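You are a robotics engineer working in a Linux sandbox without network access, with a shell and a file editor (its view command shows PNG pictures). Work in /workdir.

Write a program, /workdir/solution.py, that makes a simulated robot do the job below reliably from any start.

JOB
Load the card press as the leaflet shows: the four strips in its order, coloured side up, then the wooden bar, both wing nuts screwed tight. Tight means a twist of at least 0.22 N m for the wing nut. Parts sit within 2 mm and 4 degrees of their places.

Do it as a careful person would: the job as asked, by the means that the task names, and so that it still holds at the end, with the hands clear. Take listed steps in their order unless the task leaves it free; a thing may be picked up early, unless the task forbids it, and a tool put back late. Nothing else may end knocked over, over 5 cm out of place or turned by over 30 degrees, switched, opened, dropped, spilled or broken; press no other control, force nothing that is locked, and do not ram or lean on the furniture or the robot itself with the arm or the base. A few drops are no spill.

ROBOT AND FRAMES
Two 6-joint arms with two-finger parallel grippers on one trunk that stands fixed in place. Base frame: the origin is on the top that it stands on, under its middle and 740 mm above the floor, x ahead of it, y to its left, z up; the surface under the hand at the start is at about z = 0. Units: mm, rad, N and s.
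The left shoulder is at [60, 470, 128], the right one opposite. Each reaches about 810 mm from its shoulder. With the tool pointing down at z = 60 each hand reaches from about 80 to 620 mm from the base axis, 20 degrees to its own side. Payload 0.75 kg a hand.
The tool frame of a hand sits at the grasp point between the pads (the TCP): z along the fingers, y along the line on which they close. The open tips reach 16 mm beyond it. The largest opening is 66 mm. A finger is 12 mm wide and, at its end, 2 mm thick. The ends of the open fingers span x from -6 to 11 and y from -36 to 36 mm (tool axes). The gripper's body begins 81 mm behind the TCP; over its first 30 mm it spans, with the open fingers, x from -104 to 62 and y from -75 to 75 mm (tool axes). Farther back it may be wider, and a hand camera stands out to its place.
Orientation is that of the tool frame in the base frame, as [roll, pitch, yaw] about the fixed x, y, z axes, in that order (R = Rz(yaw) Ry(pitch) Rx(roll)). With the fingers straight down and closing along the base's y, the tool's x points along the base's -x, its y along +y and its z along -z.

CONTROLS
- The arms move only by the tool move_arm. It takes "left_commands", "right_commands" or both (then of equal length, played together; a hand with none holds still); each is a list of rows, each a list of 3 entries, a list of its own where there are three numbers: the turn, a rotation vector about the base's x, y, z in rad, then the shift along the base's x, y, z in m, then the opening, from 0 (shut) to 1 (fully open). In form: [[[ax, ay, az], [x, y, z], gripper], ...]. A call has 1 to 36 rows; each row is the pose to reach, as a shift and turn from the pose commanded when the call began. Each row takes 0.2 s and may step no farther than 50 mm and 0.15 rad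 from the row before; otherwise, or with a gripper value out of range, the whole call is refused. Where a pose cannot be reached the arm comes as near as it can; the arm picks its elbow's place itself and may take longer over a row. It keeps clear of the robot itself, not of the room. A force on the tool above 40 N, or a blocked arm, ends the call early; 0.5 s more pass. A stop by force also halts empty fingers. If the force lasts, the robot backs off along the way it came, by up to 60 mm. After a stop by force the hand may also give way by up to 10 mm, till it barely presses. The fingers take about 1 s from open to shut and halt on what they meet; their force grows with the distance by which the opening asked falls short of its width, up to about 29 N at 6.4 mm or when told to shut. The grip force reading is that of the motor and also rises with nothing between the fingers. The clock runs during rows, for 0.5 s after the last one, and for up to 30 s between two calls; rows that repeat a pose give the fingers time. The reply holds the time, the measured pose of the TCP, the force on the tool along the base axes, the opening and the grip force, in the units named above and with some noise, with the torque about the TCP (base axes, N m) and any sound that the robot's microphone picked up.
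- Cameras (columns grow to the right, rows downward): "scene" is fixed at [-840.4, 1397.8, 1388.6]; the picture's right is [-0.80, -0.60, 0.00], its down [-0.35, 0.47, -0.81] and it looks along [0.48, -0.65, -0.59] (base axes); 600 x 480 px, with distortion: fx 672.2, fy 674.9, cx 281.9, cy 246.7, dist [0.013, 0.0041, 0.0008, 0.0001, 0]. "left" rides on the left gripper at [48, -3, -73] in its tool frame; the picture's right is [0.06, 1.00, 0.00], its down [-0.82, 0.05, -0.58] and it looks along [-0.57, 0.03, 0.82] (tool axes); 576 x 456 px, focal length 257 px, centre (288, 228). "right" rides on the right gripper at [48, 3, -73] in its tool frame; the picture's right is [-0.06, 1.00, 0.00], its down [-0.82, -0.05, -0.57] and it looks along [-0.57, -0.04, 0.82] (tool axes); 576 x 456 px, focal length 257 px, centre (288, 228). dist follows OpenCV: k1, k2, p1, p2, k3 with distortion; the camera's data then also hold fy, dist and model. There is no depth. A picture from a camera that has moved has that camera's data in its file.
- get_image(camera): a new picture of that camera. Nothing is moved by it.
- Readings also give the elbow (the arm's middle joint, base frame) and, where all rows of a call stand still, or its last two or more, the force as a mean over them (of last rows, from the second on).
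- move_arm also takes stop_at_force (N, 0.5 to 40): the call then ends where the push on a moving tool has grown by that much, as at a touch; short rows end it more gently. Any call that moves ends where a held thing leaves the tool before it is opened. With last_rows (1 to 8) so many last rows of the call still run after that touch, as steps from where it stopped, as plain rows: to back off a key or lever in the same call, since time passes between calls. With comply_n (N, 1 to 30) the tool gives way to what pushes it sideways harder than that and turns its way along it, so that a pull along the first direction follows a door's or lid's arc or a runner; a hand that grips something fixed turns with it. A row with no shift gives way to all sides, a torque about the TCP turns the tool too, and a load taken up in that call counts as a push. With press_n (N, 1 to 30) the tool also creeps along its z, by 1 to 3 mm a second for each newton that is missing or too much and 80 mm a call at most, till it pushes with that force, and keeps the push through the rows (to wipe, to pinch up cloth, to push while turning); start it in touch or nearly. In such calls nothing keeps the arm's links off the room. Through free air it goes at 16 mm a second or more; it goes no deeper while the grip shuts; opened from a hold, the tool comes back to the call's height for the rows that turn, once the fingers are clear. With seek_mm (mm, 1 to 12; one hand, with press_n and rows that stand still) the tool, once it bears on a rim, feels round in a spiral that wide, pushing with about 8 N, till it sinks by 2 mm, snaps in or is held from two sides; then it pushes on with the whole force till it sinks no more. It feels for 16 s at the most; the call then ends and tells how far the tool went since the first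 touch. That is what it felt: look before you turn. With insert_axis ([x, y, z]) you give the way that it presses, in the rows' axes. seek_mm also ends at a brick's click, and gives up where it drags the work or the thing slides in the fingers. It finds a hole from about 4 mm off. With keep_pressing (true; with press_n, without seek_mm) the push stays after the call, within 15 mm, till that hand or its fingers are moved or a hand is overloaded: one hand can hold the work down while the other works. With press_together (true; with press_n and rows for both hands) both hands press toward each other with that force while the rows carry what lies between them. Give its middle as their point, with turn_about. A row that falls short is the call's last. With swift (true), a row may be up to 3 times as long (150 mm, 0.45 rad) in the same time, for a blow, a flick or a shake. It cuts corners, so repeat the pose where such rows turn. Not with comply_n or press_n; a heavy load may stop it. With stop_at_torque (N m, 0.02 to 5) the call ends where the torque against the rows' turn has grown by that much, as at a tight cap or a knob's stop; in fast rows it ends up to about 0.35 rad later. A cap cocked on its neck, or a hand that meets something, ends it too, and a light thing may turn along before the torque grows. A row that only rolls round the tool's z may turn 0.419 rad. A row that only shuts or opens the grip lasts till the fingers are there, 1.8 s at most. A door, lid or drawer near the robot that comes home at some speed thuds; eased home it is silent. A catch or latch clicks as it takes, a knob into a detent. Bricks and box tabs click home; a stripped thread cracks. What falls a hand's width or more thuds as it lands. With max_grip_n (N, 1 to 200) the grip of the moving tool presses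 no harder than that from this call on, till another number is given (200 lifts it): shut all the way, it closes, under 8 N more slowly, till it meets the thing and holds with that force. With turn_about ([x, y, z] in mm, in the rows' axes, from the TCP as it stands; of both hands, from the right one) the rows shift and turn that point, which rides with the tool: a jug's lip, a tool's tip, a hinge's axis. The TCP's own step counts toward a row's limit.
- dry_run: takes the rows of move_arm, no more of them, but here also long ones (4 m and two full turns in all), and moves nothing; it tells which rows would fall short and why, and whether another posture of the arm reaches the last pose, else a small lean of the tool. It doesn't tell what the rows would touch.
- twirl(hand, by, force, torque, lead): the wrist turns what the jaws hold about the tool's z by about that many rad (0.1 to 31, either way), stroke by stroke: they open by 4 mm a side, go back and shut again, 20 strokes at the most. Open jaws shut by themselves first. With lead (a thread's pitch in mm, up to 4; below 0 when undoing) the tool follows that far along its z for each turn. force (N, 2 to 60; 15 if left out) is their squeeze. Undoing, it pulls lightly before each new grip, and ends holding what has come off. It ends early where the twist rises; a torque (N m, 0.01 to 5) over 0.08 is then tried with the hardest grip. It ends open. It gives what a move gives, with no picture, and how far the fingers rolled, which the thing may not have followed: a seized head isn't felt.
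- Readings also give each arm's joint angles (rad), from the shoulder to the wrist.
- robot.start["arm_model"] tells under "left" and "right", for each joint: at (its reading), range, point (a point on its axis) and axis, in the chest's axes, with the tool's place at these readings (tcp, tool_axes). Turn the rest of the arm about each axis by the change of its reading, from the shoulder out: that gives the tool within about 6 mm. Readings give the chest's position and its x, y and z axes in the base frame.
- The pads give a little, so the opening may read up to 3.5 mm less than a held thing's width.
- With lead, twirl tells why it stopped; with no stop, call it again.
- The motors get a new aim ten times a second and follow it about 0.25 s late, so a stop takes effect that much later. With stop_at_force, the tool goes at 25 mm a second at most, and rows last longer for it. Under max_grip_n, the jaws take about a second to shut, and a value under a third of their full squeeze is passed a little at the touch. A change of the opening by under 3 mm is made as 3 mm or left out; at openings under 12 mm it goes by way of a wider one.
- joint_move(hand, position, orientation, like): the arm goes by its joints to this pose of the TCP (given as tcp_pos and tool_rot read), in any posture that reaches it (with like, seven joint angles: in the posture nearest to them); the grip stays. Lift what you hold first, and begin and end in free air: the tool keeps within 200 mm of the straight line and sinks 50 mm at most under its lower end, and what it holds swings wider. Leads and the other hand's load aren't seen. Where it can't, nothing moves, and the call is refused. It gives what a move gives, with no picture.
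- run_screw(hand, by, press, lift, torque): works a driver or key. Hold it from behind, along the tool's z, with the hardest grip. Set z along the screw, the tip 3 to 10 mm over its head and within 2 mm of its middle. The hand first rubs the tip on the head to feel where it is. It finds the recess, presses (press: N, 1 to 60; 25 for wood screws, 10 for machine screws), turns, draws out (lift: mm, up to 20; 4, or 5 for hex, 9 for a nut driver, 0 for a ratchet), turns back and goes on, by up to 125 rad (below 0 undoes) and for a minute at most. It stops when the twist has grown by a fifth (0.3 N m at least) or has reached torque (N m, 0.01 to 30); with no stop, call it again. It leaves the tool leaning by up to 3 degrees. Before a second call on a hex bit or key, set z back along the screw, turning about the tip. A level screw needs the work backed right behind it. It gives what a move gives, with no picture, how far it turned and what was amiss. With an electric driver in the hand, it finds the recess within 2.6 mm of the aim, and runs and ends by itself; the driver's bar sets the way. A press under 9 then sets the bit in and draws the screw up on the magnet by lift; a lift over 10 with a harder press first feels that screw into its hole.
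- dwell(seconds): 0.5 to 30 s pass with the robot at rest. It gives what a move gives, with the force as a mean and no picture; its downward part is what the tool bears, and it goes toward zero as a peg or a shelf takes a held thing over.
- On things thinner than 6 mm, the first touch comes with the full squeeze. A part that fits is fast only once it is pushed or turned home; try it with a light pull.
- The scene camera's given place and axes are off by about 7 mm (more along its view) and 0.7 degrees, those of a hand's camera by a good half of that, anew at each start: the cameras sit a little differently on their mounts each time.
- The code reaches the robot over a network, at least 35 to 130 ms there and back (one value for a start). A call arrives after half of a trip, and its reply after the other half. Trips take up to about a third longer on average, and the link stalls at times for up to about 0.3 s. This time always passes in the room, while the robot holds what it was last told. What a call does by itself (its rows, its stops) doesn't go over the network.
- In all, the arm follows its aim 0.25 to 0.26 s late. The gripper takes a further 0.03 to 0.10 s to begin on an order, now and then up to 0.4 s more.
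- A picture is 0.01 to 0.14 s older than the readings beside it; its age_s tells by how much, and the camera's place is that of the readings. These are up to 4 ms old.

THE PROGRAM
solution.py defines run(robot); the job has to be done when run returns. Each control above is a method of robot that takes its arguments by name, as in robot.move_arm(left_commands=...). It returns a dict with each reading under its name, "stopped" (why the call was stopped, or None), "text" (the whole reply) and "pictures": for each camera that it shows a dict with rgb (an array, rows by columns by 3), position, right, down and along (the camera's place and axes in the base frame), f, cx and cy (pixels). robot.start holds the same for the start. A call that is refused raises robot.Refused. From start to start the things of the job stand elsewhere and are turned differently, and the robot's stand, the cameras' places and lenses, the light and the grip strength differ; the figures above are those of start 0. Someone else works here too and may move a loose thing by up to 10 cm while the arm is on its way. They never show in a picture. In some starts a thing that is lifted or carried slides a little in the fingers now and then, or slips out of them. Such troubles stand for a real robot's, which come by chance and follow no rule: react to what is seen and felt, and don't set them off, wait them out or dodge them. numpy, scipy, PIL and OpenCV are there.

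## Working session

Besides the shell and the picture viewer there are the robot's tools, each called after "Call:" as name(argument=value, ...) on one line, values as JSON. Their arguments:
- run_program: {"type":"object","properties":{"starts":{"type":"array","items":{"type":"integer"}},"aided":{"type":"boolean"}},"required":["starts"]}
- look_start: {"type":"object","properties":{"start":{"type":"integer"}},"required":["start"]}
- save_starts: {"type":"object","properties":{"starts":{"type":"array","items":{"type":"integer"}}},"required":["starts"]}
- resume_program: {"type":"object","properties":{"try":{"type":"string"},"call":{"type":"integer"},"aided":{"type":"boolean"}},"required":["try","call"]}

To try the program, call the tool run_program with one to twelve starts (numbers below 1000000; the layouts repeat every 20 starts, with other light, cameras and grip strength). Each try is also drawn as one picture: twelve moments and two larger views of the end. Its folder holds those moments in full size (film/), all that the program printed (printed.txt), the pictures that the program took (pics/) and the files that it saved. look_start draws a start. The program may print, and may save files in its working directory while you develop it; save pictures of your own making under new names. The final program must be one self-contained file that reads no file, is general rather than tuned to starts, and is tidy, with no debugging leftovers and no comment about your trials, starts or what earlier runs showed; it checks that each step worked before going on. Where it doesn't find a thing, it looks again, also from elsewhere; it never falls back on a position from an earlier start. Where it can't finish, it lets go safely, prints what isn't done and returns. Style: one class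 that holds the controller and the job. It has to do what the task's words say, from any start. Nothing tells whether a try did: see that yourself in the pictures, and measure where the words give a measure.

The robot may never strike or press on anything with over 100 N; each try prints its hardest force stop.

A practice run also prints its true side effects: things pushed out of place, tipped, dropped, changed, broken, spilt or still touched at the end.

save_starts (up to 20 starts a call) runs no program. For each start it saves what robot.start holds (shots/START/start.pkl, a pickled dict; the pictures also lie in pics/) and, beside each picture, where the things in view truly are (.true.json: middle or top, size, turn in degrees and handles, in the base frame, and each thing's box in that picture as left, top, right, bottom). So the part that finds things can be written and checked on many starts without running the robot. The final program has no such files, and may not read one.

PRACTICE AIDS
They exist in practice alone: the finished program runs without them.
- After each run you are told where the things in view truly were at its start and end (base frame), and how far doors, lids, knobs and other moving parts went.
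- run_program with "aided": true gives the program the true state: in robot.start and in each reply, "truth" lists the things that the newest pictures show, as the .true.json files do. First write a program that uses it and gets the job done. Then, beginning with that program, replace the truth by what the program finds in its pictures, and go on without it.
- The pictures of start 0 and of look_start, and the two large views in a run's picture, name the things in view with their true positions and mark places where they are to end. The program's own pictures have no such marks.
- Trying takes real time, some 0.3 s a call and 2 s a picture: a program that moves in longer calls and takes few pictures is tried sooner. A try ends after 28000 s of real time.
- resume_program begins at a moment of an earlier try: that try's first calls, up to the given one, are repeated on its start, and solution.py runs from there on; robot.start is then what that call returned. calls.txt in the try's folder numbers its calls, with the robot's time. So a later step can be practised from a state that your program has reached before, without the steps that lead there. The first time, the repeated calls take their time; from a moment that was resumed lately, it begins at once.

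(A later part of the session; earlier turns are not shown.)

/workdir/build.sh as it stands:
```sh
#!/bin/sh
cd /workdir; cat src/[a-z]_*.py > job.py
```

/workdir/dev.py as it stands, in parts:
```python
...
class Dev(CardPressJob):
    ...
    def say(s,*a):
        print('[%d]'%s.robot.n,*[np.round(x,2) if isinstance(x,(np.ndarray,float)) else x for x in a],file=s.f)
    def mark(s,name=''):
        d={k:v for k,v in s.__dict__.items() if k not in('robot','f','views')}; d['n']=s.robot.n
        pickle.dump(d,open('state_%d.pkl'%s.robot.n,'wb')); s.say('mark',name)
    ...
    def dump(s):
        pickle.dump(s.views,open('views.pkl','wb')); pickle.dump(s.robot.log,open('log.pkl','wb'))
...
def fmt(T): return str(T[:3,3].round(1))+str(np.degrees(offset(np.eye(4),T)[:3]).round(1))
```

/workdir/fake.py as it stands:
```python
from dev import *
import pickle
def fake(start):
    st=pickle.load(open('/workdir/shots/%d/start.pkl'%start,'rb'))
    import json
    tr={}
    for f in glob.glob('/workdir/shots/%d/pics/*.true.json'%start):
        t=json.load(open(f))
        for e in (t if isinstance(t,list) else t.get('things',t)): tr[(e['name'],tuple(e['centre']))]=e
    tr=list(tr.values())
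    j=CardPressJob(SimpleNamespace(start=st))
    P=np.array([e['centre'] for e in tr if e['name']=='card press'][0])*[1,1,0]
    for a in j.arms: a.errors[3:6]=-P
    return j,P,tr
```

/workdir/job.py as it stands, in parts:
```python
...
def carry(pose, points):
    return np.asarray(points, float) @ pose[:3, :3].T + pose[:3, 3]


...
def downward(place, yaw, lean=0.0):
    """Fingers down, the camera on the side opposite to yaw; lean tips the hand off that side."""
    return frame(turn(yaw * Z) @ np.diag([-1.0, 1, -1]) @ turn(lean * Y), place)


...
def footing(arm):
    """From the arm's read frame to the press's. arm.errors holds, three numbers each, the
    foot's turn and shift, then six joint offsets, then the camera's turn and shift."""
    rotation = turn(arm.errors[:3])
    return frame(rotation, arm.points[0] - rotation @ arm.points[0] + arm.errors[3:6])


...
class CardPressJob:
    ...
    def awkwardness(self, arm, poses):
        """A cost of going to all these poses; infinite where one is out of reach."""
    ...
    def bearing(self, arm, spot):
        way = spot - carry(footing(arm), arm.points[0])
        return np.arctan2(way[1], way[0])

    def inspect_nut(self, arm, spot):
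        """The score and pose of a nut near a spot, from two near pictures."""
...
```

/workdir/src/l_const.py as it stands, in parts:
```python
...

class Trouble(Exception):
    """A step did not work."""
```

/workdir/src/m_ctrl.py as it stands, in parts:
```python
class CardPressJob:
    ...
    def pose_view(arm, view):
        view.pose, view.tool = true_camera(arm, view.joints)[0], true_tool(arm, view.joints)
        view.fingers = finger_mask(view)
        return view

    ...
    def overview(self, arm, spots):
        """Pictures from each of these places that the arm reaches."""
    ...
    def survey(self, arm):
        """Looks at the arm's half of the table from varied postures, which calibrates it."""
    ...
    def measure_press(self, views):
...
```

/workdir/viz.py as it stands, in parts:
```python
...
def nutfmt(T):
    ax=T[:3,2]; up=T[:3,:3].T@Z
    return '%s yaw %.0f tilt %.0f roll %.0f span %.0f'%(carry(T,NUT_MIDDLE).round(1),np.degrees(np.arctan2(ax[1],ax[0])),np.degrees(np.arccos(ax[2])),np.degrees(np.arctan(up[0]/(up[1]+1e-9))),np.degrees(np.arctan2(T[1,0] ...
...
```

View /workdir/v/cover.png

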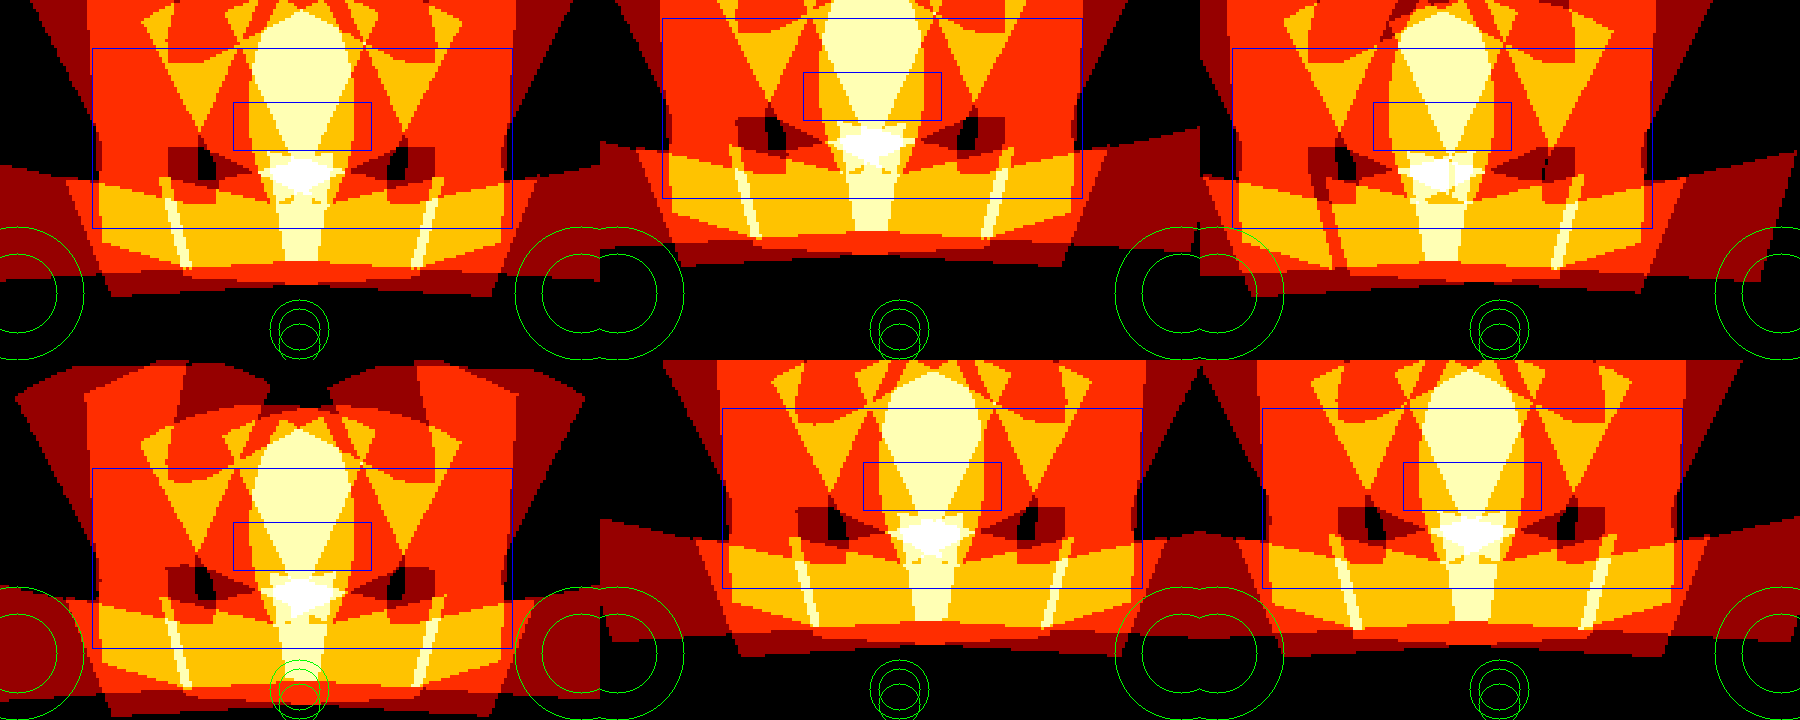

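```bash
cd /workdir; python t3.py "[(-30, 250, 190, -3.0, 0.2), (-30, 70, 190, -3.0, 0.2), (-120, 210, 170, -3.0, 0.25)]"
```

```text
(no output)
```

View /workdir/v/cover.png

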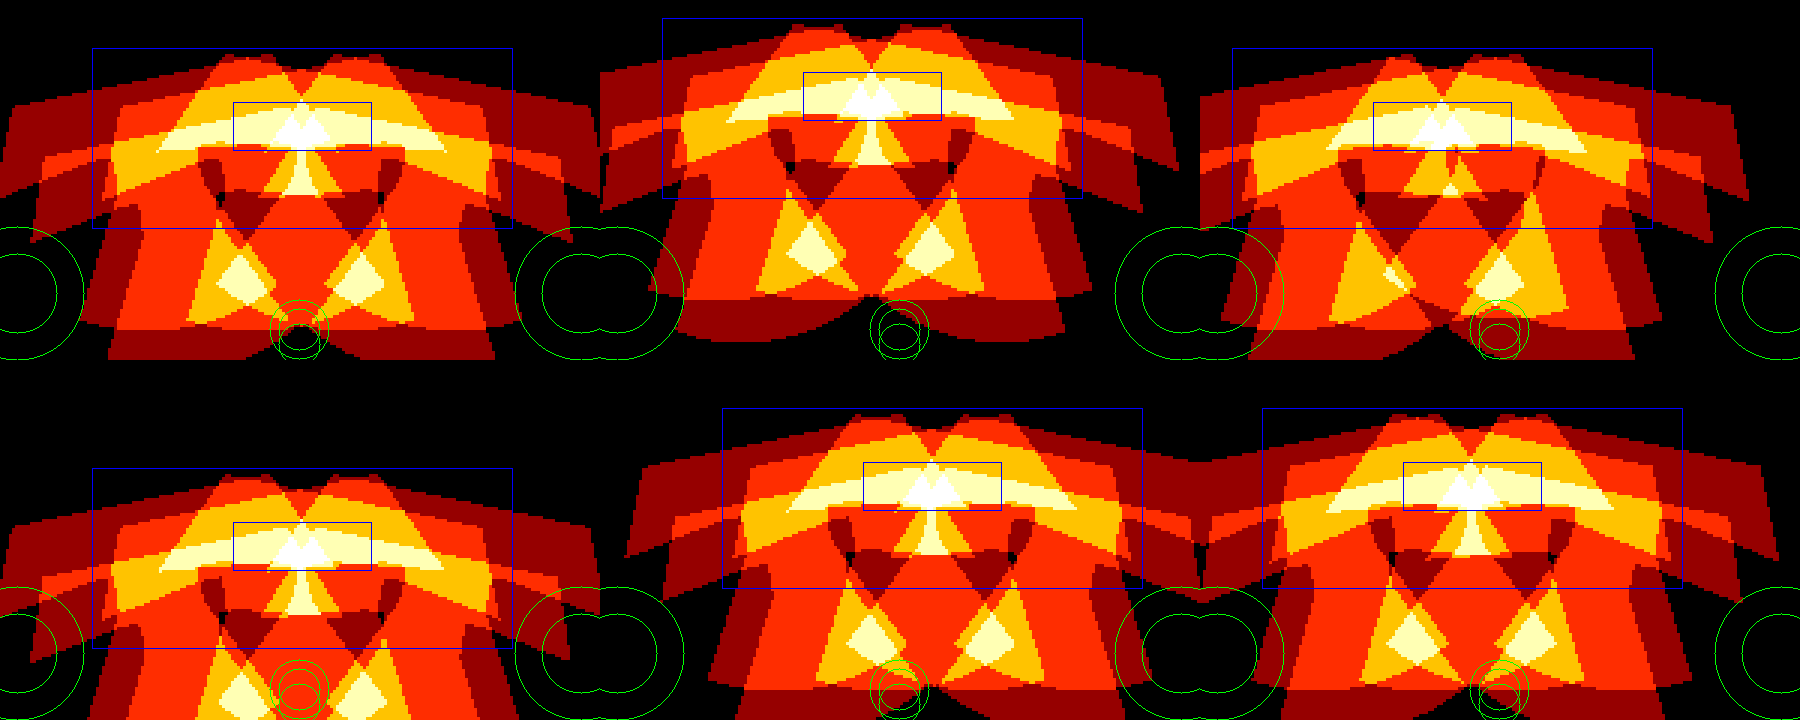

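```bash
cd /workdir; python - <<'E'
p='src/l_const.py'; s=open(p).read()
s=s.replace("\n\nclass Trouble","NUT_VIEWS = [(10, 70, 190, -3.0, 0.1), (10, 250, 190, -3.0, 0.1), (-90, 190, 170, -3.0, 0.25),\n             (-100, 230, 170, 1.57, 0.2)]\nLEAFLET_VIEWS = [(-50, 40, 190, 0.0, -0.6), (-10, 110, 170, -0.2, -0.7)]\n\n\nclass Trouble",1)
open(p,'w').write(s)
E
./build.sh; cat src/l_const.py; python t3.py "NUT_VIEWS"
cat > solution.py <<'E'
import sys; sys.path.insert(0,'/workdir')
from dev import *
from viz import nutfmt
def run(robot):
    j=Dev(robot)
    try:
        vs=[]
        for a in j.arms:
            n=len(j.views); vs+=j.survey(a)
            for v in j.views[n:]: v.kind='survey'
            for v in j.overview(a,LEAFLET_VIEWS): v.kind='leaflet'
            for v in j.overview(a,NUT_VIEWS): v.kind='nuts'
        j.measure_press(vs); j.say(fmt(j.press))
        tr={}
        for v in j.views:
            for t in v.truth: tr[(t['name'],tuple(np.round(np.array(t['centre'])/12)))]=t
        P=np.array([t['centre'] for t in tr.values() if t['name']=='card press'][0])*[1,1,0]
        nuts=[]
        for t in list(tr.values())[::-1]:
            if t['name']=='wing nut' and all(np.linalg.norm(np.array(t['centre'])-o)>20 for o in nuts): nuts.append(np.array(t['centre']))
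        for c in nuts[:2]:
            spot=c-P
            a=min(j.arms,key=lambda a:j.awkwardness(a,[downward([*spot[:2],62],j.bearing(a,spot))])+0.001*np.linalg.norm(spot-carry(footing(a),a.points[0])))
            try:
                n=len(j.views); sc,N=j.inspect_nut(a,spot+[2,-2,0]); j.say(a.name,sc,nutfmt(N),'truth',[(np.array(t['centre'])-P,t['yaw'],t['tilt'],t['foot_top_z']) for t in j.robot.truth if t['name']=='wing nut' and np.linalg.norm(np.array(t['centre'])-c)<30])
                for v in j.views[n:]: v.kind='inspect'; v.spot=spot
            except Trouble as e: j.say('TROUBLE',e,spot)
        for v in j.views: j.pose_view(j.left if v.arm=='left' else j.right,v); del v.tones
        j.mark()
    finally: j.dump()
E
```

```text
DITHER = np.array([9, 20, -16, 5, 6, 10]) / 1000
TRAVEL = 130.0
GRIP_ASIDE = 40.0
BOSS_GRIP = 0.5
TIPPING = np.radians(54)
THREADING_OFFSETS = [(0, 0, 0), (0, 0, 0), (0, 0.8, 0), (0, -0.8, 0), (0, 0, 0.8), (0, 0, -0.8),
                     (0.008, 0, 0), (-0.008, 0, 0)]
# Places to look from, for the left arm and mirrored for the right: x, y, z, yaw, lean.
SURVEY = [(-40, 110, 160, -0.4, 0.1), (-20, 100, 150, -1.1, 0.0), (0, 110, 140, -1.7, -0.2),
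          (-30, 260, 140, -2.1, 0.4), (-70, 200, 140, 1.4, 0.2)]
OVERVIEWS = [(-130, 60, 220, 0.0, 0.3), (-70, 250, 230, 0.0, 0.4), (30, 230, 190, -1.57, 0.25)]
NUT_VIEWS = [(10, 70, 190, -3.0, 0.1), (10, 250, 190, -3.0, 0.1), (-90, 190, 170, -3.0, 0.25),
             (-100, 230, 170, 1.57, 0.2)]
LEAFLET_VIEWS = [(-50, 40, 190, 0.0, -0.6), (-10, 110, 170, -0.2, -0.7)]


class Trouble(Exception):
    """A step did not work."""
```

Call:
run_program(starts=[0,1,2,3,4,5,6,7,8,9], aided=true)

```text
start 0: the program ran to its end; ended at 128 s after 74 calls; force stops 0; side effects: none; picture: runs/021_start0/film.png
truly, at the start (base frame, mm): card strip middle [324.0, -245.0, 20.0], turned -90.0 degrees; card strip middle [414.0, 235.0, 20.0], turned -90.0 degrees; card strip middle [324.0, 235.0, 20.0], turned -90.0 degrees; card strip middle [414.0, -245.0, 20.0], turned -90.0 degrees; press bar middle [152.0, 257.0, 16.0], turned -162.0 degrees; wing nut middle [235.0, 77.0, 16.0], turned 24.0 degrees; card press middle [339.0, -5.0, 43.0], turned -90.0 degrees; press board middle [319.0, -5.0, 9.0], turned -90.0 degrees; leaflet middle [590.0, 19.0, 133.0], turned -91.0 degrees
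truly, at the end (base frame, mm): card strip middle [324.0, -245.0, 20.0], turned -90.0 degrees; card strip middle [414.0, 235.0, 20.0], turned -90.0 degrees; card strip middle [324.0, 235.0, 20.0], turned -90.0 degrees; card strip middle [414.0, -245.0, 20.0], turned -90.0 degrees; press bar middle [152.0, 257.0, 16.0], turned -162.0 degrees; wing nut middle [235.0, 77.0, 16.0], turned 24.0 degrees; wing nut middle [246.0, -363.0, 11.0], turned -75.0 degrees; press board middle [319.0, -5.0, 9.0], turned -90.0 degrees; card press middle [339.0, -5.0, 43.0], turned -90.0 degrees; leaflet middle [590.0, 19.0, 133.0], turned -91.0 degrees

start 1: the program ran to its end; ended at 124 s after 73 calls; force stops 0; side effects: none; picture: runs/021_start1/film.png
truly, at the start (base frame, mm): card strip middle [374.0, -195.0, 20.0], turned -90.0 degrees; card strip middle [464.0, 285.0, 20.0], turned -90.0 degrees; card strip middle [374.0, 285.0, 20.0], turned -90.0 degrees; card strip middle [464.0, -195.0, 20.0], turned -90.0 degrees; press bar middle [232.0, 221.0, 17.0], turned 148.0 degrees; wing nut middle [225.0, -213.0, 14.0], turned 146.0 degrees; wing nut middle [225.0, -287.0, 12.0], turned 25.0 degrees; card press middle [389.0, 45.0, 43.0], turned -90.0 degrees; press board middle [369.0, 45.0, 9.0], turned -90.0 degrees; leaflet middle [636.0, 89.0, 133.0], turned -90.0 degrees
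truly, at the end (base frame, mm): card strip middle [374.0, -195.0, 20.0], turned -90.0 degrees; card strip middle [464.0, 285.0, 20.0], turned -90.0 degrees; card strip middle [374.0, 285.0, 20.0], turned -90.0 degrees; card strip middle [464.0, -195.0, 20.0], turned -90.0 degrees; press bar middle [232.0, 221.0, 17.0], turned 148.0 degrees; wing nut middle [225.0, -213.0, 14.0], turned 146.0 degrees; wing nut middle [225.0, -287.0, 12.0], turned 25.0 degrees; press board middle [369.0, 45.0, 9.0], turned -90.0 degrees; card press middle [389.0, 45.0, 43.0], turned -90.0 degrees

start 2: the program ran to its end; ended at 129 s after 73 calls; force stops 0; side effects: none; picture: runs/021_start2/film.png
truly, at the start (base frame, mm): card strip middle [324.0, -145.0, 20.0], turned -90.0 degrees; card strip middle [414.0, 335.0, 20.0], turned -90.0 degrees; card strip middle [324.0, 335.0, 20.0], turned -90.0 degrees; card strip middle [414.0, -145.0, 20.0], turned -90.0 degrees; press bar middle [151.0, 272.0, 16.0], turned -173.0 degrees; wing nut middle [226.0, -167.0, 16.0], turned -165.0 degrees; wing nut middle [257.0, -244.0, 16.0], turned 19.0 degrees; card press middle [339.0, 95.0, 43.0], turned -90.0 degrees; press board middle [319.0, 95.0, 9.0], turned -90.0 degrees; leaflet middle [584.0, 76.0, 133.0], turned -89.0 degrees
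truly, at the end (base frame, mm): card strip middle [324.0, -145.0, 20.0], turned -90.0 degrees; card strip middle [414.0, 335.0, 20.0], turned -90.0 degrees; card strip middle [324.0, 335.0, 20.0], turned -90.0 degrees; card strip middle [414.0, -145.0, 20.0], turned -90.0 degrees; press bar middle [151.0, 272.0, 16.0], turned -173.0 degrees; wing nut middle [226.0, -167.0, 16.0], turned -165.0 degrees; wing nut middle [257.0, -244.0, 16.0], turned 19.0 degrees; press board middle [319.0, 95.0, 9.0], turned -90.0 degrees; card press middle [339.0, 95.0, 43.0], turned -90.0 degrees; leaflet middle [584.0, 76.0, 133.0], turned -89.0 degrees

start 3: the program ran to its end; ended at 126 s after 73 calls; force stops 0; side effects: none; picture: runs/021_start3/film.png
truly, at the start (base frame, mm): card strip middle [324.0, -245.0, 20.0], turned -90.0 degrees; card strip middle [414.0, 235.0, 20.0], turned -90.0 degrees; card strip middle [324.0, 235.0, 20.0], turned -90.0 degrees; card strip middle [414.0, -245.0, 20.0], turned -90.0 degrees; press bar middle [171.0, 221.0, 17.0], turned 161.0 degrees; wing nut middle [186.0, -166.0, 16.0], turned 160.0 degrees; wing nut middle [159.0, -280.0, 9.0], turned -151.0 degrees; card press middle [339.0, -5.0, 43.0], turned -90.0 degrees; press board middle [319.0, -5.0, 9.0], turned -90.0 degrees; leaflet middle [589.0, -5.0, 133.0], turned -90.0 degrees
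truly, at the end (base frame, mm): card strip middle [324.0, -245.0, 20.0], turned -90.0 degrees; card strip middle [414.0, 235.0, 20.0], turned -90.0 degrees; card strip middle [324.0, 235.0, 20.0], turned -90.0 degrees; card strip middle [414.0, -245.0, 20.0], turned -90.0 degrees; press bar middle [171.0, 221.0, 17.0], turned 161.0 degrees; wing nut middle [186.0, -166.0, 16.0], turned 160.0 degrees; wing nut middle [159.0, -280.0, 9.0], turned -151.0 degrees; press board middle [319.0, -5.0, 9.0], turned -90.0 degrees; card press middle [339.0, -5.0, 43.0], turned -90.0 degrees; leaflet middle [589.0, -5.0, 133.0], turned -90.0 degrees

start 4: the program ran to its end; ended at 132 s after 73 calls; force stops 0; side effects: none; picture: runs/021_start4/film.png
truly, at the start (base frame, mm): card strip middle [374.0, -195.0, 20.0], turned -90.0 degrees; card strip middle [464.0, 285.0, 20.0], turned -90.0 degrees; card strip middle [374.0, 285.0, 20.0], turned -90.0 degrees; card strip middle [464.0, -195.0, 20.0], turned -90.0 degrees; press bar middle [268.0, 252.0, 17.0], turned 69.0 degrees; wing nut middle [280.0, -40.0, 16.0], turned 160.0 degrees; wing nut middle [131.0, -275.0, 8.0], turned 98.0 degrees; card press middle [389.0, 45.0, 43.0], turned -90.0 degrees; press board middle [369.0, 45.0, 9.0], turned -90.0 degrees; leaflet middle [641.0, 157.0, 133.0], turned -91.0 degrees
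truly, at the end (base frame, mm): card strip middle [374.0, -195.0, 20.0], turned -90.0 degrees; card strip middle [464.0, 285.0, 20.0], turned -90.0 degrees; card strip middle [374.0, 285.0, 20.0], turned -90.0 degrees; card strip middle [464.0, -195.0, 20.0], turned -90.0 degrees; press bar middle [268.0, 252.0, 17.0], turned 69.0 degrees; wing nut middle [280.0, -40.0, 16.0], turned 160.0 degrees; wing nut middle [131.0, -275.0, 8.0], turned 98.0 degrees; press board middle [369.0, 45.0, 9.0], turned -90.0 degrees; card press middle [389.0, 45.0, 43.0], turned -90.0 degrees; leaflet middle [641.0, 157.0, 133.0], turned -91.0 degrees

start 5: the program ran to its end; ended at 125 s after 73 calls; force stops 0; side effects: none; picture: runs/021_start5/film.png
truly, at the start (base frame, mm): card strip middle [324.0, -245.0, 20.0], turned -90.0 degrees; card strip middle [414.0, 235.0, 20.0], turned -90.0 degrees; card strip middle [324.0, 235.0, 20.0], turned -90.0 degrees; card strip middle [414.0, -245.0, 20.0], turned -90.0 degrees; press bar middle [197.0, 255.0, 17.0], turned -80.0 degrees; wing nut middle [211.0, -8.0, 16.0], turned -87.0 degrees; wing nut middle [80.0, -279.0, 8.0], turned 130.0 degrees; card press middle [339.0, -5.0, 43.0], turned -90.0 degrees; press board middle [319.0, -5.0, 9.0], turned -90.0 degrees; leaflet middle [595.0, 5.0, 133.0], turned -90.0 degrees
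truly, at the end (base frame, mm): card strip middle [324.0, -245.0, 20.0], turned -90.0 degrees; card strip middle [414.0, 235.0, 20.0], turned -90.0 degrees; card strip middle [324.0, 235.0, 20.0], turned -90.0 degrees; card strip middle [414.0, -245.0, 20.0], turned -90.0 degrees; press bar middle [197.0, 255.0, 17.0], turned -80.0 degrees; wing nut middle [211.0, -8.0, 16.0], turned -87.0 degrees; wing nut middle [80.0, -279.0, 8.0], turned 130.0 degrees; press board middle [319.0, -5.0, 9.0], turned -90.0 degrees; card press middle [339.0, -5.0, 43.0], turned -90.0 degrees; leaflet middle [595.0, 5.0, 133.0], turned -90.0 degrees

start 6: the program ran to its end; ended at 126 s after 75 calls; force stops 0; side effects: none; picture: runs/021_start6/film.png
truly, at the start (base frame, mm): card strip middle [224.0, -245.0, 20.0], turned -90.0 degrees; card strip middle [314.0, 235.0, 20.0], turned -90.0 degrees; card strip middle [224.0, 235.0, 20.0], turned -90.0 degrees; card strip middle [314.0, -245.0, 20.0], turned -90.0 degrees; press bar middle [73.0, 239.0, 17.0], turned -49.0 degrees; wing nut middle [122.0, -249.0, 16.0], turned -16.0 degrees; wing nut middle [163.0, -318.0, 16.0], turned -61.0 degrees; leaflet middle [499.0, 16.0, 133.0], turned -90.0 degrees; card press middle [239.0, -5.0, 43.0], turned -90.0 degrees; press board middle [219.0, -5.0, 9.0], turned -90.0 degrees
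truly, at the end (base frame, mm): card strip middle [224.0, -245.0, 20.0], turned -90.0 degrees; card strip middle [314.0, 235.0, 20.0], turned -90.0 degrees; card strip middle [224.0, 235.0, 20.0], turned -90.0 degrees; card strip middle [314.0, -245.0, 20.0], turned -90.0 degrees; press bar middle [73.0, 239.0, 17.0], turned -49.0 degrees; wing nut middle [122.0, -249.0, 16.0], turned -16.0 degrees; wing nut middle [163.0, -318.0, 16.0], turned -61.0 degrees; press board middle [219.0, -5.0, 9.0], turned -90.0 degrees; card press middle [239.0, -5.0, 43.0], turned -90.0 degrees

start 7: the program ran to its end; ended at 129 s after 73 calls; force stops 0; side effects: none; picture: runs/021_start7/film.png
truly, at the start (base frame, mm): card strip middle [324.0, -245.0, 20.0], turned -90.0 degrees; card strip middle [414.0, 235.0, 20.0], turned -90.0 degrees; card strip middle [324.0, 235.0, 20.0], turned -90.0 degrees; card strip middle [414.0, -245.0, 20.0], turned -90.0 degrees; press bar middle [200.0, 235.0, 17.0], turned -56.0 degrees; wing nut middle [211.0, -173.0, 16.0], turned 36.0 degrees; wing nut middle [99.0, -285.0, 8.0], turned 35.0 degrees; card press middle [339.0, -5.0, 43.0], turned -90.0 degrees; press board middle [319.0, -5.0, 9.0], turned -90.0 degrees; leaflet middle [595.0, -29.0, 133.0], turned -89.0 degrees
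truly, at the end (base frame, mm): card strip middle [324.0, -245.0, 20.0], turned -90.0 degrees; card strip middle [414.0, 235.0, 20.0], turned -90.0 degrees; card strip middle [324.0, 235.0, 20.0], turned -90.0 degrees; card strip middle [414.0, -245.0, 20.0], turned -90.0 degrees; press bar middle [200.0, 235.0, 17.0], turned -56.0 degrees; wing nut middle [211.0, -173.0, 16.0], turned 36.0 degrees; wing nut middle [99.0, -285.0, 8.0], turned 35.0 degrees; press board middle [319.0, -5.0, 9.0], turned -90.0 degrees; card press middle [339.0, -5.0, 43.0], turned -90.0 degrees; leaflet middle [595.0, -29.0, 133.0], turned -89.0 degrees

start 8: the program ran to its end; ended at 126 s after 73 calls; force stops 0; side effects: none; picture: runs/021_start8/film.png
truly, at the start (base frame, mm): card strip middle [224.0, -245.0, 20.0], turned -90.0 degrees; card strip middle [314.0, 235.0, 20.0], turned -90.0 degrees; card strip middle [224.0, 235.0, 20.0], turned -90.0 degrees; card strip middle [314.0, -245.0, 20.0], turned -90.0 degrees; press bar middle [57.0, 215.0, 16.0], turned -152.0 degrees; wing nut middle [72.0, -219.0, 16.0], turned -13.0 degrees; wing nut middle [61.0, -307.0, 10.0], turned -45.0 degrees; leaflet middle [493.0, 14.0, 133.0], turned -88.0 degrees; card press middle [239.0, -5.0, 43.0], turned -90.0 degrees; press board middle [219.0, -5.0, 9.0], turned -90.0 degrees
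truly, at the end (base frame, mm): card strip middle [224.0, -245.0, 20.0], turned -90.0 degrees; card strip middle [314.0, 235.0, 20.0], turned -90.0 degrees; card strip middle [224.0, 235.0, 20.0], turned -90.0 degrees; card strip middle [314.0, -245.0, 20.0], turned -90.0 degrees; press bar middle [57.0, 215.0, 16.0], turned -152.0 degrees; wing nut middle [72.0, -219.0, 16.0], turned -13.0 degrees; wing nut middle [61.0, -307.0, 10.0], turned -45.0 degrees; press board middle [219.0, -5.0, 9.0], turned -90.0 degrees; card press middle [239.0, -5.0, 43.0], turned -90.0 degrees

start 9: the program ran to its end; ended at 128 s after 73 calls; force stops 0; side effects: none; picture: runs/021_start9/film.png
truly, at the start (base frame, mm): card strip middle [324.0, -245.0, 20.0], turned -90.0 degrees; card strip middle [414.0, 235.0, 20.0], turned -90.0 degrees; card strip middle [324.0, 235.0, 20.0], turned -90.0 degrees; card strip middle [414.0, -245.0, 20.0], turned -90.0 degrees; press bar middle [151.0, 253.0, 16.0], turned 179.0 degrees; wing nut middle [217.0, -255.0, 16.0], turned -173.0 degrees; wing nut middle [203.0, -345.0, 16.0], turned -150.0 degrees; card press middle [339.0, -5.0, 43.0], turned -90.0 degrees; press board middle [319.0, -5.0, 9.0], turned -90.0 degrees; leaflet middle [589.0, -5.0, 133.0], turned -90.0 degrees
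truly, at the end (base frame, mm): card strip middle [324.0, -245.0, 20.0], turned -90.0 degrees; card strip middle [414.0, 235.0, 20.0], turned -90.0 degrees; card strip middle [324.0, 235.0, 20.0], turned -90.0 degrees; card strip middle [414.0, -245.0, 20.0], turned -90.0 degrees; press bar middle [151.0, 253.0, 16.0], turned 179.0 degrees; wing nut middle [217.0, -255.0, 16.0], turned -173.0 degrees; wing nut middle [203.0, -345.0, 16.0], turned -150.0 degrees; press board middle [319.0, -5.0, 9.0], turned -90.0 degrees; card press middle [339.0, -5.0, 43.0], turned -90.0 degrees; leaflet middle [589.0, -5.0, 133.0], turned -90.0 degrees
```

```bash
cd /workdir; for d in runs/021_*; do echo $d; grep -v "mark\|no fix" $d/dev.txt | cut -c1-200; done; du -sh runs; df -h . | tail -1
```

```text
runs/021_start0
[62] [-0.1 -0.1  0. ][ 0.  0. -0.]
[67] right 0.71006477 [ -92.6 -357.9   11.1] yaw -168 tilt 96 roll -23 span -75 truth [(array([ -93., -358.,   11.]), -75.0, 101, [-7.0, 28.0])]
[74] left 0.54215825 [-103.7   81.7   16.2] yaw -65 tilt 89 roll 2 span 25 truth [(array([-104.,   82.,   16.]), 24.0, 90, [8.0, 24.0])]
runs/021_start1
[62] [-0.1  0.2  0. ][ 0.  0. -0.]
[67] right 0.5995053 [-163.8 -332.6   13.2] yaw -53 tilt 133 roll 15 span 26 truth [(array([-164., -332.,   12.]), 25.0, 136, [-5.0, 30.0])]
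[73] right 0.6908461 [-164.5 -257.5   14.1] yaw 54 tilt 123 roll -4 span 146 truth [(array([-164., -258.,   14.]), 146.0, 124, [0.0, 28.0])]
runs/021_start2
[62] [-0.1  0.1  0. ][ 0.  0. -0.]
[67] right 0.74994826 [ -82.3 -338.9   16.7] yaw -71 tilt 86 roll -2 span 19 truth [(array([ -82., -339.,   16.]), 19.0, 90, [8.0, 24.0])]
[73] right 0.7452515 [-113.  -262.    16.8] yaw 105 tilt 86 roll 0 span -165 truth [(array([-113., -262.,   16.]), -165.0, 90, [8.0, 24.0])]
runs/021_start3
[62] [-0.1  0.3  0. ][ 0.   0.  -0.1]
[67] right 0.6833291 [-179.8 -275.2    9.3] yaw 114 tilt 108 roll -17 span -151 truth [(array([-180., -275.,    9.]), -151.0, 110, [-7.0, 25.0])]
[73] right 0.7509675 [-153.4 -161.2   16.4] yaw 70 tilt 88 roll 2 span 160 truth [(array([-153., -161.,   16.]), 160.0, 90, [8.0, 24.0])]
runs/021_start4
[62] [-0.1 -0.1  0. ][ 0.  0. -0.]
[67] right 0.77504385 [-257.6 -319.5    8.6] yaw 8 tilt 87 roll -2 span 98 truth [(array([-258., -320.,    8.]), 98.0, 90, [0.0, 16.0])]
[73] right 0.66417587 [-109.4  -85.1   16.4] yaw 69 tilt 88 roll -4 span 159 truth [(array([-109.,  -85.,   16.]), 160.0, 90, [8.0, 24.0])]
runs/021_start5
[62] [-0.1  0.2  0. ][ 0.  0. -0.]
[67] right 0.7852271 [-259.1 -273.5    8.4] yaw 40 tilt 88 roll -1 span 130 truth [(array([-259., -274.,    8.]), 130.0, 90, [0.0, 16.0])]
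[73] right 0.817535 [-128.    -2.7   16.6] yaw -177 tilt 86 roll 1 span -87 truth [(array([-128.,   -3.,   16.]), -87.0, 90, [8.0, 24.0])]
runs/021_start6
[64] [-0.1  0.1  0. ][ 0.  0. -0.]
[69] right 0.7702675 [ -75.8 -312.7   16.6] yaw -151 tilt 86 roll 0 span -61 truth [(array([ -76., -313.,   16.]), -61.0, 90, [8.0, 24.0])]
[75] right 0.73915434 [-116.9 -243.9   16.9] yaw -106 tilt 85 roll 0 span -16 truth [(array([-117., -244.,   16.]), -16.0, 90, [8.0, 24.0])]
runs/021_start7
[62] [-0.2  0.1  0. ][ 0.  0. -0.]
[67] right 0.78240645 [-239.9 -279.8    8.3] yaw -54 tilt 88 roll -1 span 36 truth [(array([-240., -280.,    8.]), 35.0, 90, [0.0, 16.0])]
[73] right 0.7276608 [-128.3 -168.4   16.5] yaw -54 tilt 87 roll -1 span 36 truth [(array([-128., -168.,   16.]), 36.0, 90, [8.0, 24.0])]
runs/021_start8
[62] [-0.1  0.2  0. ][ 0.  0. -0.]
[66] TEXT ["right hand out of reach, approached as far as the arm can: row 16 (row 16: the arm would meet the robot's body; short by 0.0 mm and 0.105 rad)"]
[67] right 0.67978215 [-178.3 -302.     9.9] yaw -128 tilt 120 roll 15 span -45 truth [(array([-178., -302.,   10.]), -45.0, 122, [-6.0, 27.0])]
[73] right 0.701034 [-167.1 -214.1   16.7] yaw -104 tilt 86 roll 1 span -14 truth [(array([-167., -214.,   16.]), -13.0, 90, [8.0, 24.0])]
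runs/021_start9
[62] [-0.1  0.3  0. ][0. 0. 0.]
[67] right 0.7548547 [-135.7 -340.1   16.4] yaw 119 tilt 88 roll 1 span -150 truth [(array([-136., -340.,   16.]), -150.0, 90, [8.0, 24.0])]
[73] right 0.77672565 [-122.5 -250.3   16.1] yaw 96 tilt 91 roll -3 span -174 truth [(array([-122., -250.,   16.]), -173.0, 90, [8.0, 24.0])]
2.5G	runs
/dev/vda        252G  4.0G   78G   5% /
```

Call:
run_program(starts=[10,11,13,14,15,16,17,18,19], aided=true)

```text
start 10: the program ran to its end; ended at 131 s after 74 calls; force stops 0; side effects: none; picture: runs/022_start10/film.png
truly, at the start (base frame, mm): card strip middle [224.0, -245.0, 20.0], turned -90.0 degrees; card strip middle [314.0, 235.0, 20.0], turned -90.0 degrees; card strip middle [224.0, 235.0, 20.0], turned -90.0 degrees; card strip middle [314.0, -245.0, 20.0], turned -90.0 degrees; press bar middle [119.0, 253.0, 17.0], turned -79.0 degrees; wing nut middle [81.0, 122.0, 16.0], turned -2.0 degrees; wing nut middle [156.0, -368.0, 8.0], turned -166.0 degrees; leaflet middle [491.0, -2.0, 133.0], turned -91.0 degrees; card press middle [239.0, -5.0, 43.0], turned -90.0 degrees; press board middle [219.0, -5.0, 9.0], turned -90.0 degrees
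truly, at the end (base frame, mm): card strip middle [224.0, -245.0, 20.0], turned -90.0 degrees; card strip middle [314.0, 235.0, 20.0], turned -90.0 degrees; card strip middle [224.0, 235.0, 20.0], turned -90.0 degrees; card strip middle [314.0, -245.0, 20.0], turned -90.0 degrees; press bar middle [119.0, 253.0, 17.0], turned -79.0 degrees; wing nut middle [81.0, 122.0, 16.0], turned -2.0 degrees; wing nut middle [156.0, -368.0, 8.0], turned -166.0 degrees; press board middle [219.0, -5.0, 9.0], turned -90.0 degrees; card press middle [239.0, -5.0, 43.0], turned -90.0 degrees; leaflet middle [491.0, -2.0, 133.0], turned -91.0 degrees

start 11: the program crashed; ended at 62 s after 36 calls; force stops 0; side effects: none; picture: runs/022_start11/film.png
truly, at the start (base frame, mm): card strip middle [374.0, -195.0, 20.0], turned -90.0 degrees; card strip middle [464.0, 285.0, 20.0], turned -90.0 degrees; card strip middle [374.0, 285.0, 20.0], turned -90.0 degrees; card strip middle [464.0, -195.0, 20.0], turned -90.0 degrees; press bar middle [235.0, 309.0, 17.0], turned -74.0 degrees; wing nut middle [248.0, -189.0, 16.0], turned 144.0 degrees; wing nut middle [206.0, -327.0, 8.0], turned -170.0 degrees; card press middle [389.0, 45.0, 43.0], turned -90.0 degrees; press board middle [369.0, 45.0, 9.0], turned -90.0 degrees; leaflet middle [641.0, 55.0, 133.0], turned -88.0 degrees
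truly, at the end (base frame, mm): card strip middle [374.0, -195.0, 20.0], turned -90.0 degrees; card strip middle [464.0, 285.0, 20.0], turned -90.0 degrees; card strip middle [374.0, 285.0, 20.0], turned -90.0 degrees; card strip middle [464.0, -195.0, 20.0], turned -90.0 degrees; press bar middle [235.0, 309.0, 17.0], turned -74.0 degrees; wing nut middle [248.0, -189.0, 16.0], turned 144.0 degrees; wing nut middle [206.0, -327.0, 8.0], turned -170.0 degrees; card press middle [389.0, 45.0, 43.0], turned -90.0 degrees; press board middle [369.0, 45.0, 9.0], turned -90.0 degrees
Traceback (most recent call last):
  File "solution.py", line 9, in run
    n=len(j.views); vs+=j.survey(a)
                        ~~~~~~~~^^^
  File "/workdir/job.py", line 900, in survey
    self.find_press(arm)
    ~~~~~~~~~~~~~~~^^^^^
  File "/workdir/job.py", line 854, in find_press
    self.go(arm, downward([x, arm.side * y, z], 0))
    ~~~~~~~^^^^^^^^^^^^^^^^^^^^^^^^^^^^^^^^^^^^^^^^
  File "/workdir/job.py", line 770, in go
    aims = self.between(arm, arm.aim, self.reach(arm, pose), stride)
                                      ~~~~~~~~~~^^^^^^^^^^^
  File "/workdir/job.py", line 765, in reach
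    raise Trouble(f"the {arm.name} hand cannot reach {pose[:3, 3].round()}")
job.Trouble: the right hand cannot reach [350. -40. 240.]

start 13: the program ran to its end; ended at 125 s after 73 calls; force stops 0; side effects: none; picture: runs/022_start13/film.png
truly, at the start (base frame, mm): card strip middle [324.0, -145.0, 20.0], turned -90.0 degrees; card strip middle [414.0, 335.0, 20.0], turned -90.0 degrees; card strip middle [324.0, 335.0, 20.0], turned -90.0 degrees; card strip middle [414.0, -145.0, 20.0], turned -90.0 degrees; press bar middle [142.0, 278.0, 15.0], turned 8.0 degrees; wing nut middle [180.0, -80.0, 16.0], turned 151.0 degrees; wing nut middle [195.0, -251.0, 16.0], turned 62.0 degrees; card press middle [339.0, 95.0, 43.0], turned -90.0 degrees; press board middle [319.0, 95.0, 9.0], turned -90.0 degrees; leaflet middle [591.0, 101.0, 133.0], turned -88.0 degrees
truly, at the end (base frame, mm): card strip middle [324.0, -145.0, 20.0], turned -90.0 degrees; card strip middle [414.0, 335.0, 20.0], turned -90.0 degrees; card strip middle [324.0, 335.0, 20.0], turned -90.0 degrees; card strip middle [414.0, -145.0, 20.0], turned -90.0 degrees; press bar middle [142.0, 278.0, 15.0], turned 8.0 degrees; wing nut middle [180.0, -80.0, 16.0], turned 151.0 degrees; wing nut middle [195.0, -251.0, 16.0], turned 62.0 degrees; press board middle [319.0, 95.0, 9.0], turned -90.0 degrees; card press middle [339.0, 95.0, 43.0], turned -90.0 degrees; leaflet middle [591.0, 101.0, 133.0], turned -88.0 degrees

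start 14: the program ran to its end; ended at 133 s after 73 calls; force stops 0; side effects: none; picture: runs/022_start14/film.png
truly, at the start (base frame, mm): card strip middle [324.0, -195.0, 20.0], turned -90.0 degrees; card strip middle [414.0, 285.0, 20.0], turned -90.0 degrees; card strip middle [324.0, 285.0, 20.0], turned -90.0 degrees; card strip middle [414.0, -195.0, 20.0], turned -90.0 degrees; press bar middle [200.0, 289.0, 17.0], turned -66.0 degrees; wing nut middle [180.0, -112.0, 16.0], turned 122.0 degrees; wing nut middle [233.0, -330.0, 8.0], turned 139.0 degrees; card press middle [339.0, 45.0, 43.0], turned -90.0 degrees; press board middle [319.0, 45.0, 9.0], turned -90.0 degrees; leaflet middle [584.0, 22.0, 133.0], turned -90.0 degrees
truly, at the end (base frame, mm): card strip middle [324.0, -195.0, 20.0], turned -90.0 degrees; card strip middle [414.0, 285.0, 20.0], turned -90.0 degrees; card strip middle [324.0, 285.0, 20.0], turned -90.0 degrees; card strip middle [414.0, -195.0, 20.0], turned -90.0 degrees; press bar middle [200.0, 289.0, 17.0], turned -66.0 degrees; wing nut middle [180.0, -112.0, 16.0], turned 122.0 degrees; press board middle [319.0, 45.0, 9.0], turned -90.0 degrees; card press middle [339.0, 45.0, 43.0], turned -90.0 degrees; leaflet middle [584.0, 22.0, 133.0], turned -90.0 degrees

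start 15: the program ran to its end; ended at 127 s after 75 calls; force stops 0; side effects: none; picture: runs/022_start15/film.png
truly, at the start (base frame, mm): card strip middle [224.0, -245.0, 20.0], turned -90.0 degrees; card strip middle [314.0, 235.0, 20.0], turned -90.0 degrees; card strip middle [224.0, 235.0, 20.0], turned -90.0 degrees; card strip middle [314.0, -245.0, 20.0], turned -90.0 degrees; press bar middle [139.0, 235.0, 17.0], turned -90.0 degrees; wing nut middle [143.0, -5.0, 16.0], turned -79.0 degrees; wing nut middle [92.0, -276.0, 16.0], turned -3.0 degrees; leaflet middle [489.0, -5.0, 133.0], turned -90.0 degrees; card press middle [239.0, -5.0, 43.0], turned -90.0 degrees; press board middle [219.0, -5.0, 9.0], turned -90.0 degrees
truly, at the end (base frame, mm): card strip middle [224.0, -245.0, 20.0], turned -90.0 degrees; card strip middle [314.0, 235.0, 20.0], turned -90.0 degrees; card strip middle [224.0, 235.0, 20.0], turned -90.0 degrees; card strip middle [314.0, -245.0, 20.0], turned -90.0 degrees; press bar middle [139.0, 235.0, 17.0], turned -90.0 degrees; wing nut middle [143.0, -8.0, 16.0], turned -79.0 degrees; wing nut middle [132.0, -338.0, 14.0], turned -51.0 degrees; press board middle [219.0, -5.0, 9.0], turned -90.0 degrees; card press middle [239.0, -5.0, 43.0], turned -90.0 degrees; leaflet middle [489.0, -5.0, 133.0], turned -90.0 degrees

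start 16: the program ran to its end; ended at 133 s after 77 calls; force stops 0; side effects: none; picture: runs/022_start16/film.png
truly, at the start (base frame, mm): card strip middle [224.0, -245.0, 20.0], turned -90.0 degrees; card strip middle [314.0, 235.0, 20.0], turned -90.0 degrees; card strip middle [224.0, 235.0, 20.0], turned -90.0 degrees; card strip middle [314.0, -245.0, 20.0], turned -90.0 degrees; press bar middle [71.0, 252.0, 17.0], turned -34.0 degrees; wing nut middle [110.0, -202.0, 16.0], turned -44.0 degrees; wing nut middle [73.0, -316.0, 16.0], turned 0.0 degrees; leaflet middle [487.0, -6.0, 133.0], turned -88.0 degrees; card press middle [239.0, -5.0, 43.0], turned -90.0 degrees; press board middle [219.0, -5.0, 9.0], turned -90.0 degrees
truly, at the end (base frame, mm): card strip middle [224.0, -245.0, 20.0], turned -90.0 degrees; card strip middle [314.0, 235.0, 20.0], turned -90.0 degrees; card strip middle [224.0, 235.0, 20.0], turned -90.0 degrees; card strip middle [314.0, -245.0, 20.0], turned -90.0 degrees; press bar middle [71.0, 252.0, 17.0], turned -34.0 degrees; wing nut middle [110.0, -202.0, 16.0], turned -44.0 degrees; wing nut middle [73.0, -316.0, 16.0], turned 0.0 degrees; press board middle [219.0, -5.0, 9.0], turned -90.0 degrees; card press middle [239.0, -5.0, 43.0], turned -90.0 degrees; leaflet middle [487.0, -6.0, 133.0], turned -88.0 degrees

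start 17: the program crashed; ended at 65 s after 36 calls; force stops 0; side effects: none; picture: runs/022_start17/film.png
truly, at the start (base frame, mm): card strip middle [324.0, -145.0, 20.0], turned -90.0 degrees; card strip middle [414.0, 335.0, 20.0], turned -90.0 degrees; card strip middle [324.0, 335.0, 20.0], turned -90.0 degrees; card strip middle [414.0, -145.0, 20.0], turned -90.0 degrees; press bar middle [140.0, 250.0, 15.0], turned 180.0 degrees; wing nut middle [199.0, -163.0, 16.0], turned -84.0 degrees; wing nut middle [249.0, -250.0, 16.0], turned 45.0 degrees; card press middle [339.0, 95.0, 43.0], turned -90.0 degrees; press board middle [319.0, 95.0, 9.0], turned -90.0 degrees; leaflet middle [595.0, 96.0, 133.0], turned -91.0 degrees
truly, at the end (base frame, mm): card strip middle [324.0, -145.0, 20.0], turned -90.0 degrees; card strip middle [414.0, 335.0, 20.0], turned -90.0 degrees; card strip middle [324.0, 335.0, 20.0], turned -90.0 degrees; card strip middle [414.0, -145.0, 20.0], turned -90.0 degrees; press bar middle [140.0, 250.0, 15.0], turned 180.0 degrees; wing nut middle [199.0, -163.0, 16.0], turned -84.0 degrees; wing nut middle [249.0, -250.0, 16.0], turned 45.0 degrees; card press middle [339.0, 95.0, 43.0], turned -90.0 degrees; press board middle [319.0, 95.0, 9.0], turned -90.0 degrees; leaflet middle [595.0, 96.0, 133.0], turned -91.0 degrees
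Traceback (most recent call last):
  File "solution.py", line 9, in run
    n=len(j.views); vs+=j.survey(a)
                        ~~~~~~~~^^^
  File "/workdir/job.py", line 900, in survey
    self.find_press(arm)
    ~~~~~~~~~~~~~~~^^^^^
  File "/workdir/job.py", line 854, in find_press
    self.go(arm, downward([x, arm.side * y, z], 0))
    ~~~~~~~^^^^^^^^^^^^^^^^^^^^^^^^^^^^^^^^^^^^^^^^
  File "/workdir/job.py", line 770, in go
    aims = self.between(arm, arm.aim, self.reach(arm, pose), stride)
                                      ~~~~~~~~~~^^^^^^^^^^^
  File "/workdir/job.py", line 765, in reach
    raise Trouble(f"the {arm.name} hand cannot reach {pose[:3, 3].round()}")
job.Trouble: the right hand cannot reach [350. -40. 240.]

start 18: the program ran to its end; ended at 127 s after 73 calls; force stops 0; side effects: none; picture: runs/022_start18/film.png
truly, at the start (base frame, mm): card strip middle [324.0, -245.0, 20.0], turned -90.0 degrees; card strip middle [414.0, 235.0, 20.0], turned -90.0 degrees; card strip middle [324.0, 235.0, 20.0], turned -90.0 degrees; card strip middle [414.0, -245.0, 20.0], turned -90.0 degrees; press bar middle [192.0, 262.0, 17.0], turned -100.0 degrees; wing nut middle [235.0, -8.0, 16.0], turned 41.0 degrees; wing nut middle [237.0, -316.0, 16.0], turned -173.0 degrees; card press middle [339.0, -5.0, 43.0], turned -90.0 degrees; press board middle [319.0, -5.0, 9.0], turned -90.0 degrees; leaflet middle [591.0, -9.0, 133.0], turned -92.0 degrees
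truly, at the end (base frame, mm): card strip middle [324.0, -245.0, 20.0], turned -90.0 degrees; card strip middle [414.0, 235.0, 20.0], turned -90.0 degrees; card strip middle [324.0, 235.0, 20.0], turned -90.0 degrees; card strip middle [414.0, -245.0, 20.0], turned -90.0 degrees; press bar middle [192.0, 262.0, 17.0], turned -100.0 degrees; wing nut middle [235.0, -8.0, 16.0], turned 41.0 degrees; wing nut middle [237.0, -316.0, 16.0], turned -173.0 degrees; press board middle [319.0, -5.0, 9.0], turned -90.0 degrees; card press middle [339.0, -5.0, 43.0], turned -90.0 degrees; leaflet middle [591.0, -9.0, 133.0], turned -92.0 degrees

start 19: the program ran to its end; ended at 131 s after 73 calls; force stops 0; side effects: none; picture: runs/022_start19/film.png
truly, at the start (base frame, mm): card strip middle [324.0, -295.0, 20.0], turned -90.0 degrees; card strip middle [414.0, 185.0, 20.0], turned -90.0 degrees; card strip middle [324.0, 185.0, 20.0], turned -90.0 degrees; card strip middle [414.0, -295.0, 20.0], turned -90.0 degrees; press bar middle [141.0, 199.0, 15.0], turned -23.0 degrees; wing nut middle [240.0, -49.0, 16.0], turned 169.0 degrees; wing nut middle [192.0, -386.0, 16.0], turned -100.0 degrees; card press middle [339.0, -55.0, 43.0], turned -90.0 degrees; press board middle [319.0, -55.0, 9.0], turned -90.0 degrees; leaflet middle [593.0, -66.0, 133.0], turned -89.0 degrees
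truly, at the end (base frame, mm): card strip middle [324.0, -295.0, 20.0], turned -90.0 degrees; card strip middle [414.0, 185.0, 20.0], turned -90.0 degrees; card strip middle [324.0, 185.0, 20.0], turned -90.0 degrees; card strip middle [414.0, -295.0, 20.0], turned -90.0 degrees; press bar middle [141.0, 199.0, 15.0], turned -23.0 degrees; wing nut middle [240.0, -49.0, 16.0], turned 169.0 degrees; wing nut middle [192.0, -386.0, 16.0], turned -100.0 degrees; press board middle [319.0, -55.0, 9.0], turned -90.0 degrees; card press middle [339.0, -55.0, 43.0], turned -90.0 degrees; leaflet middle [593.0, -66.0, 133.0], turned -89.0 degrees
```

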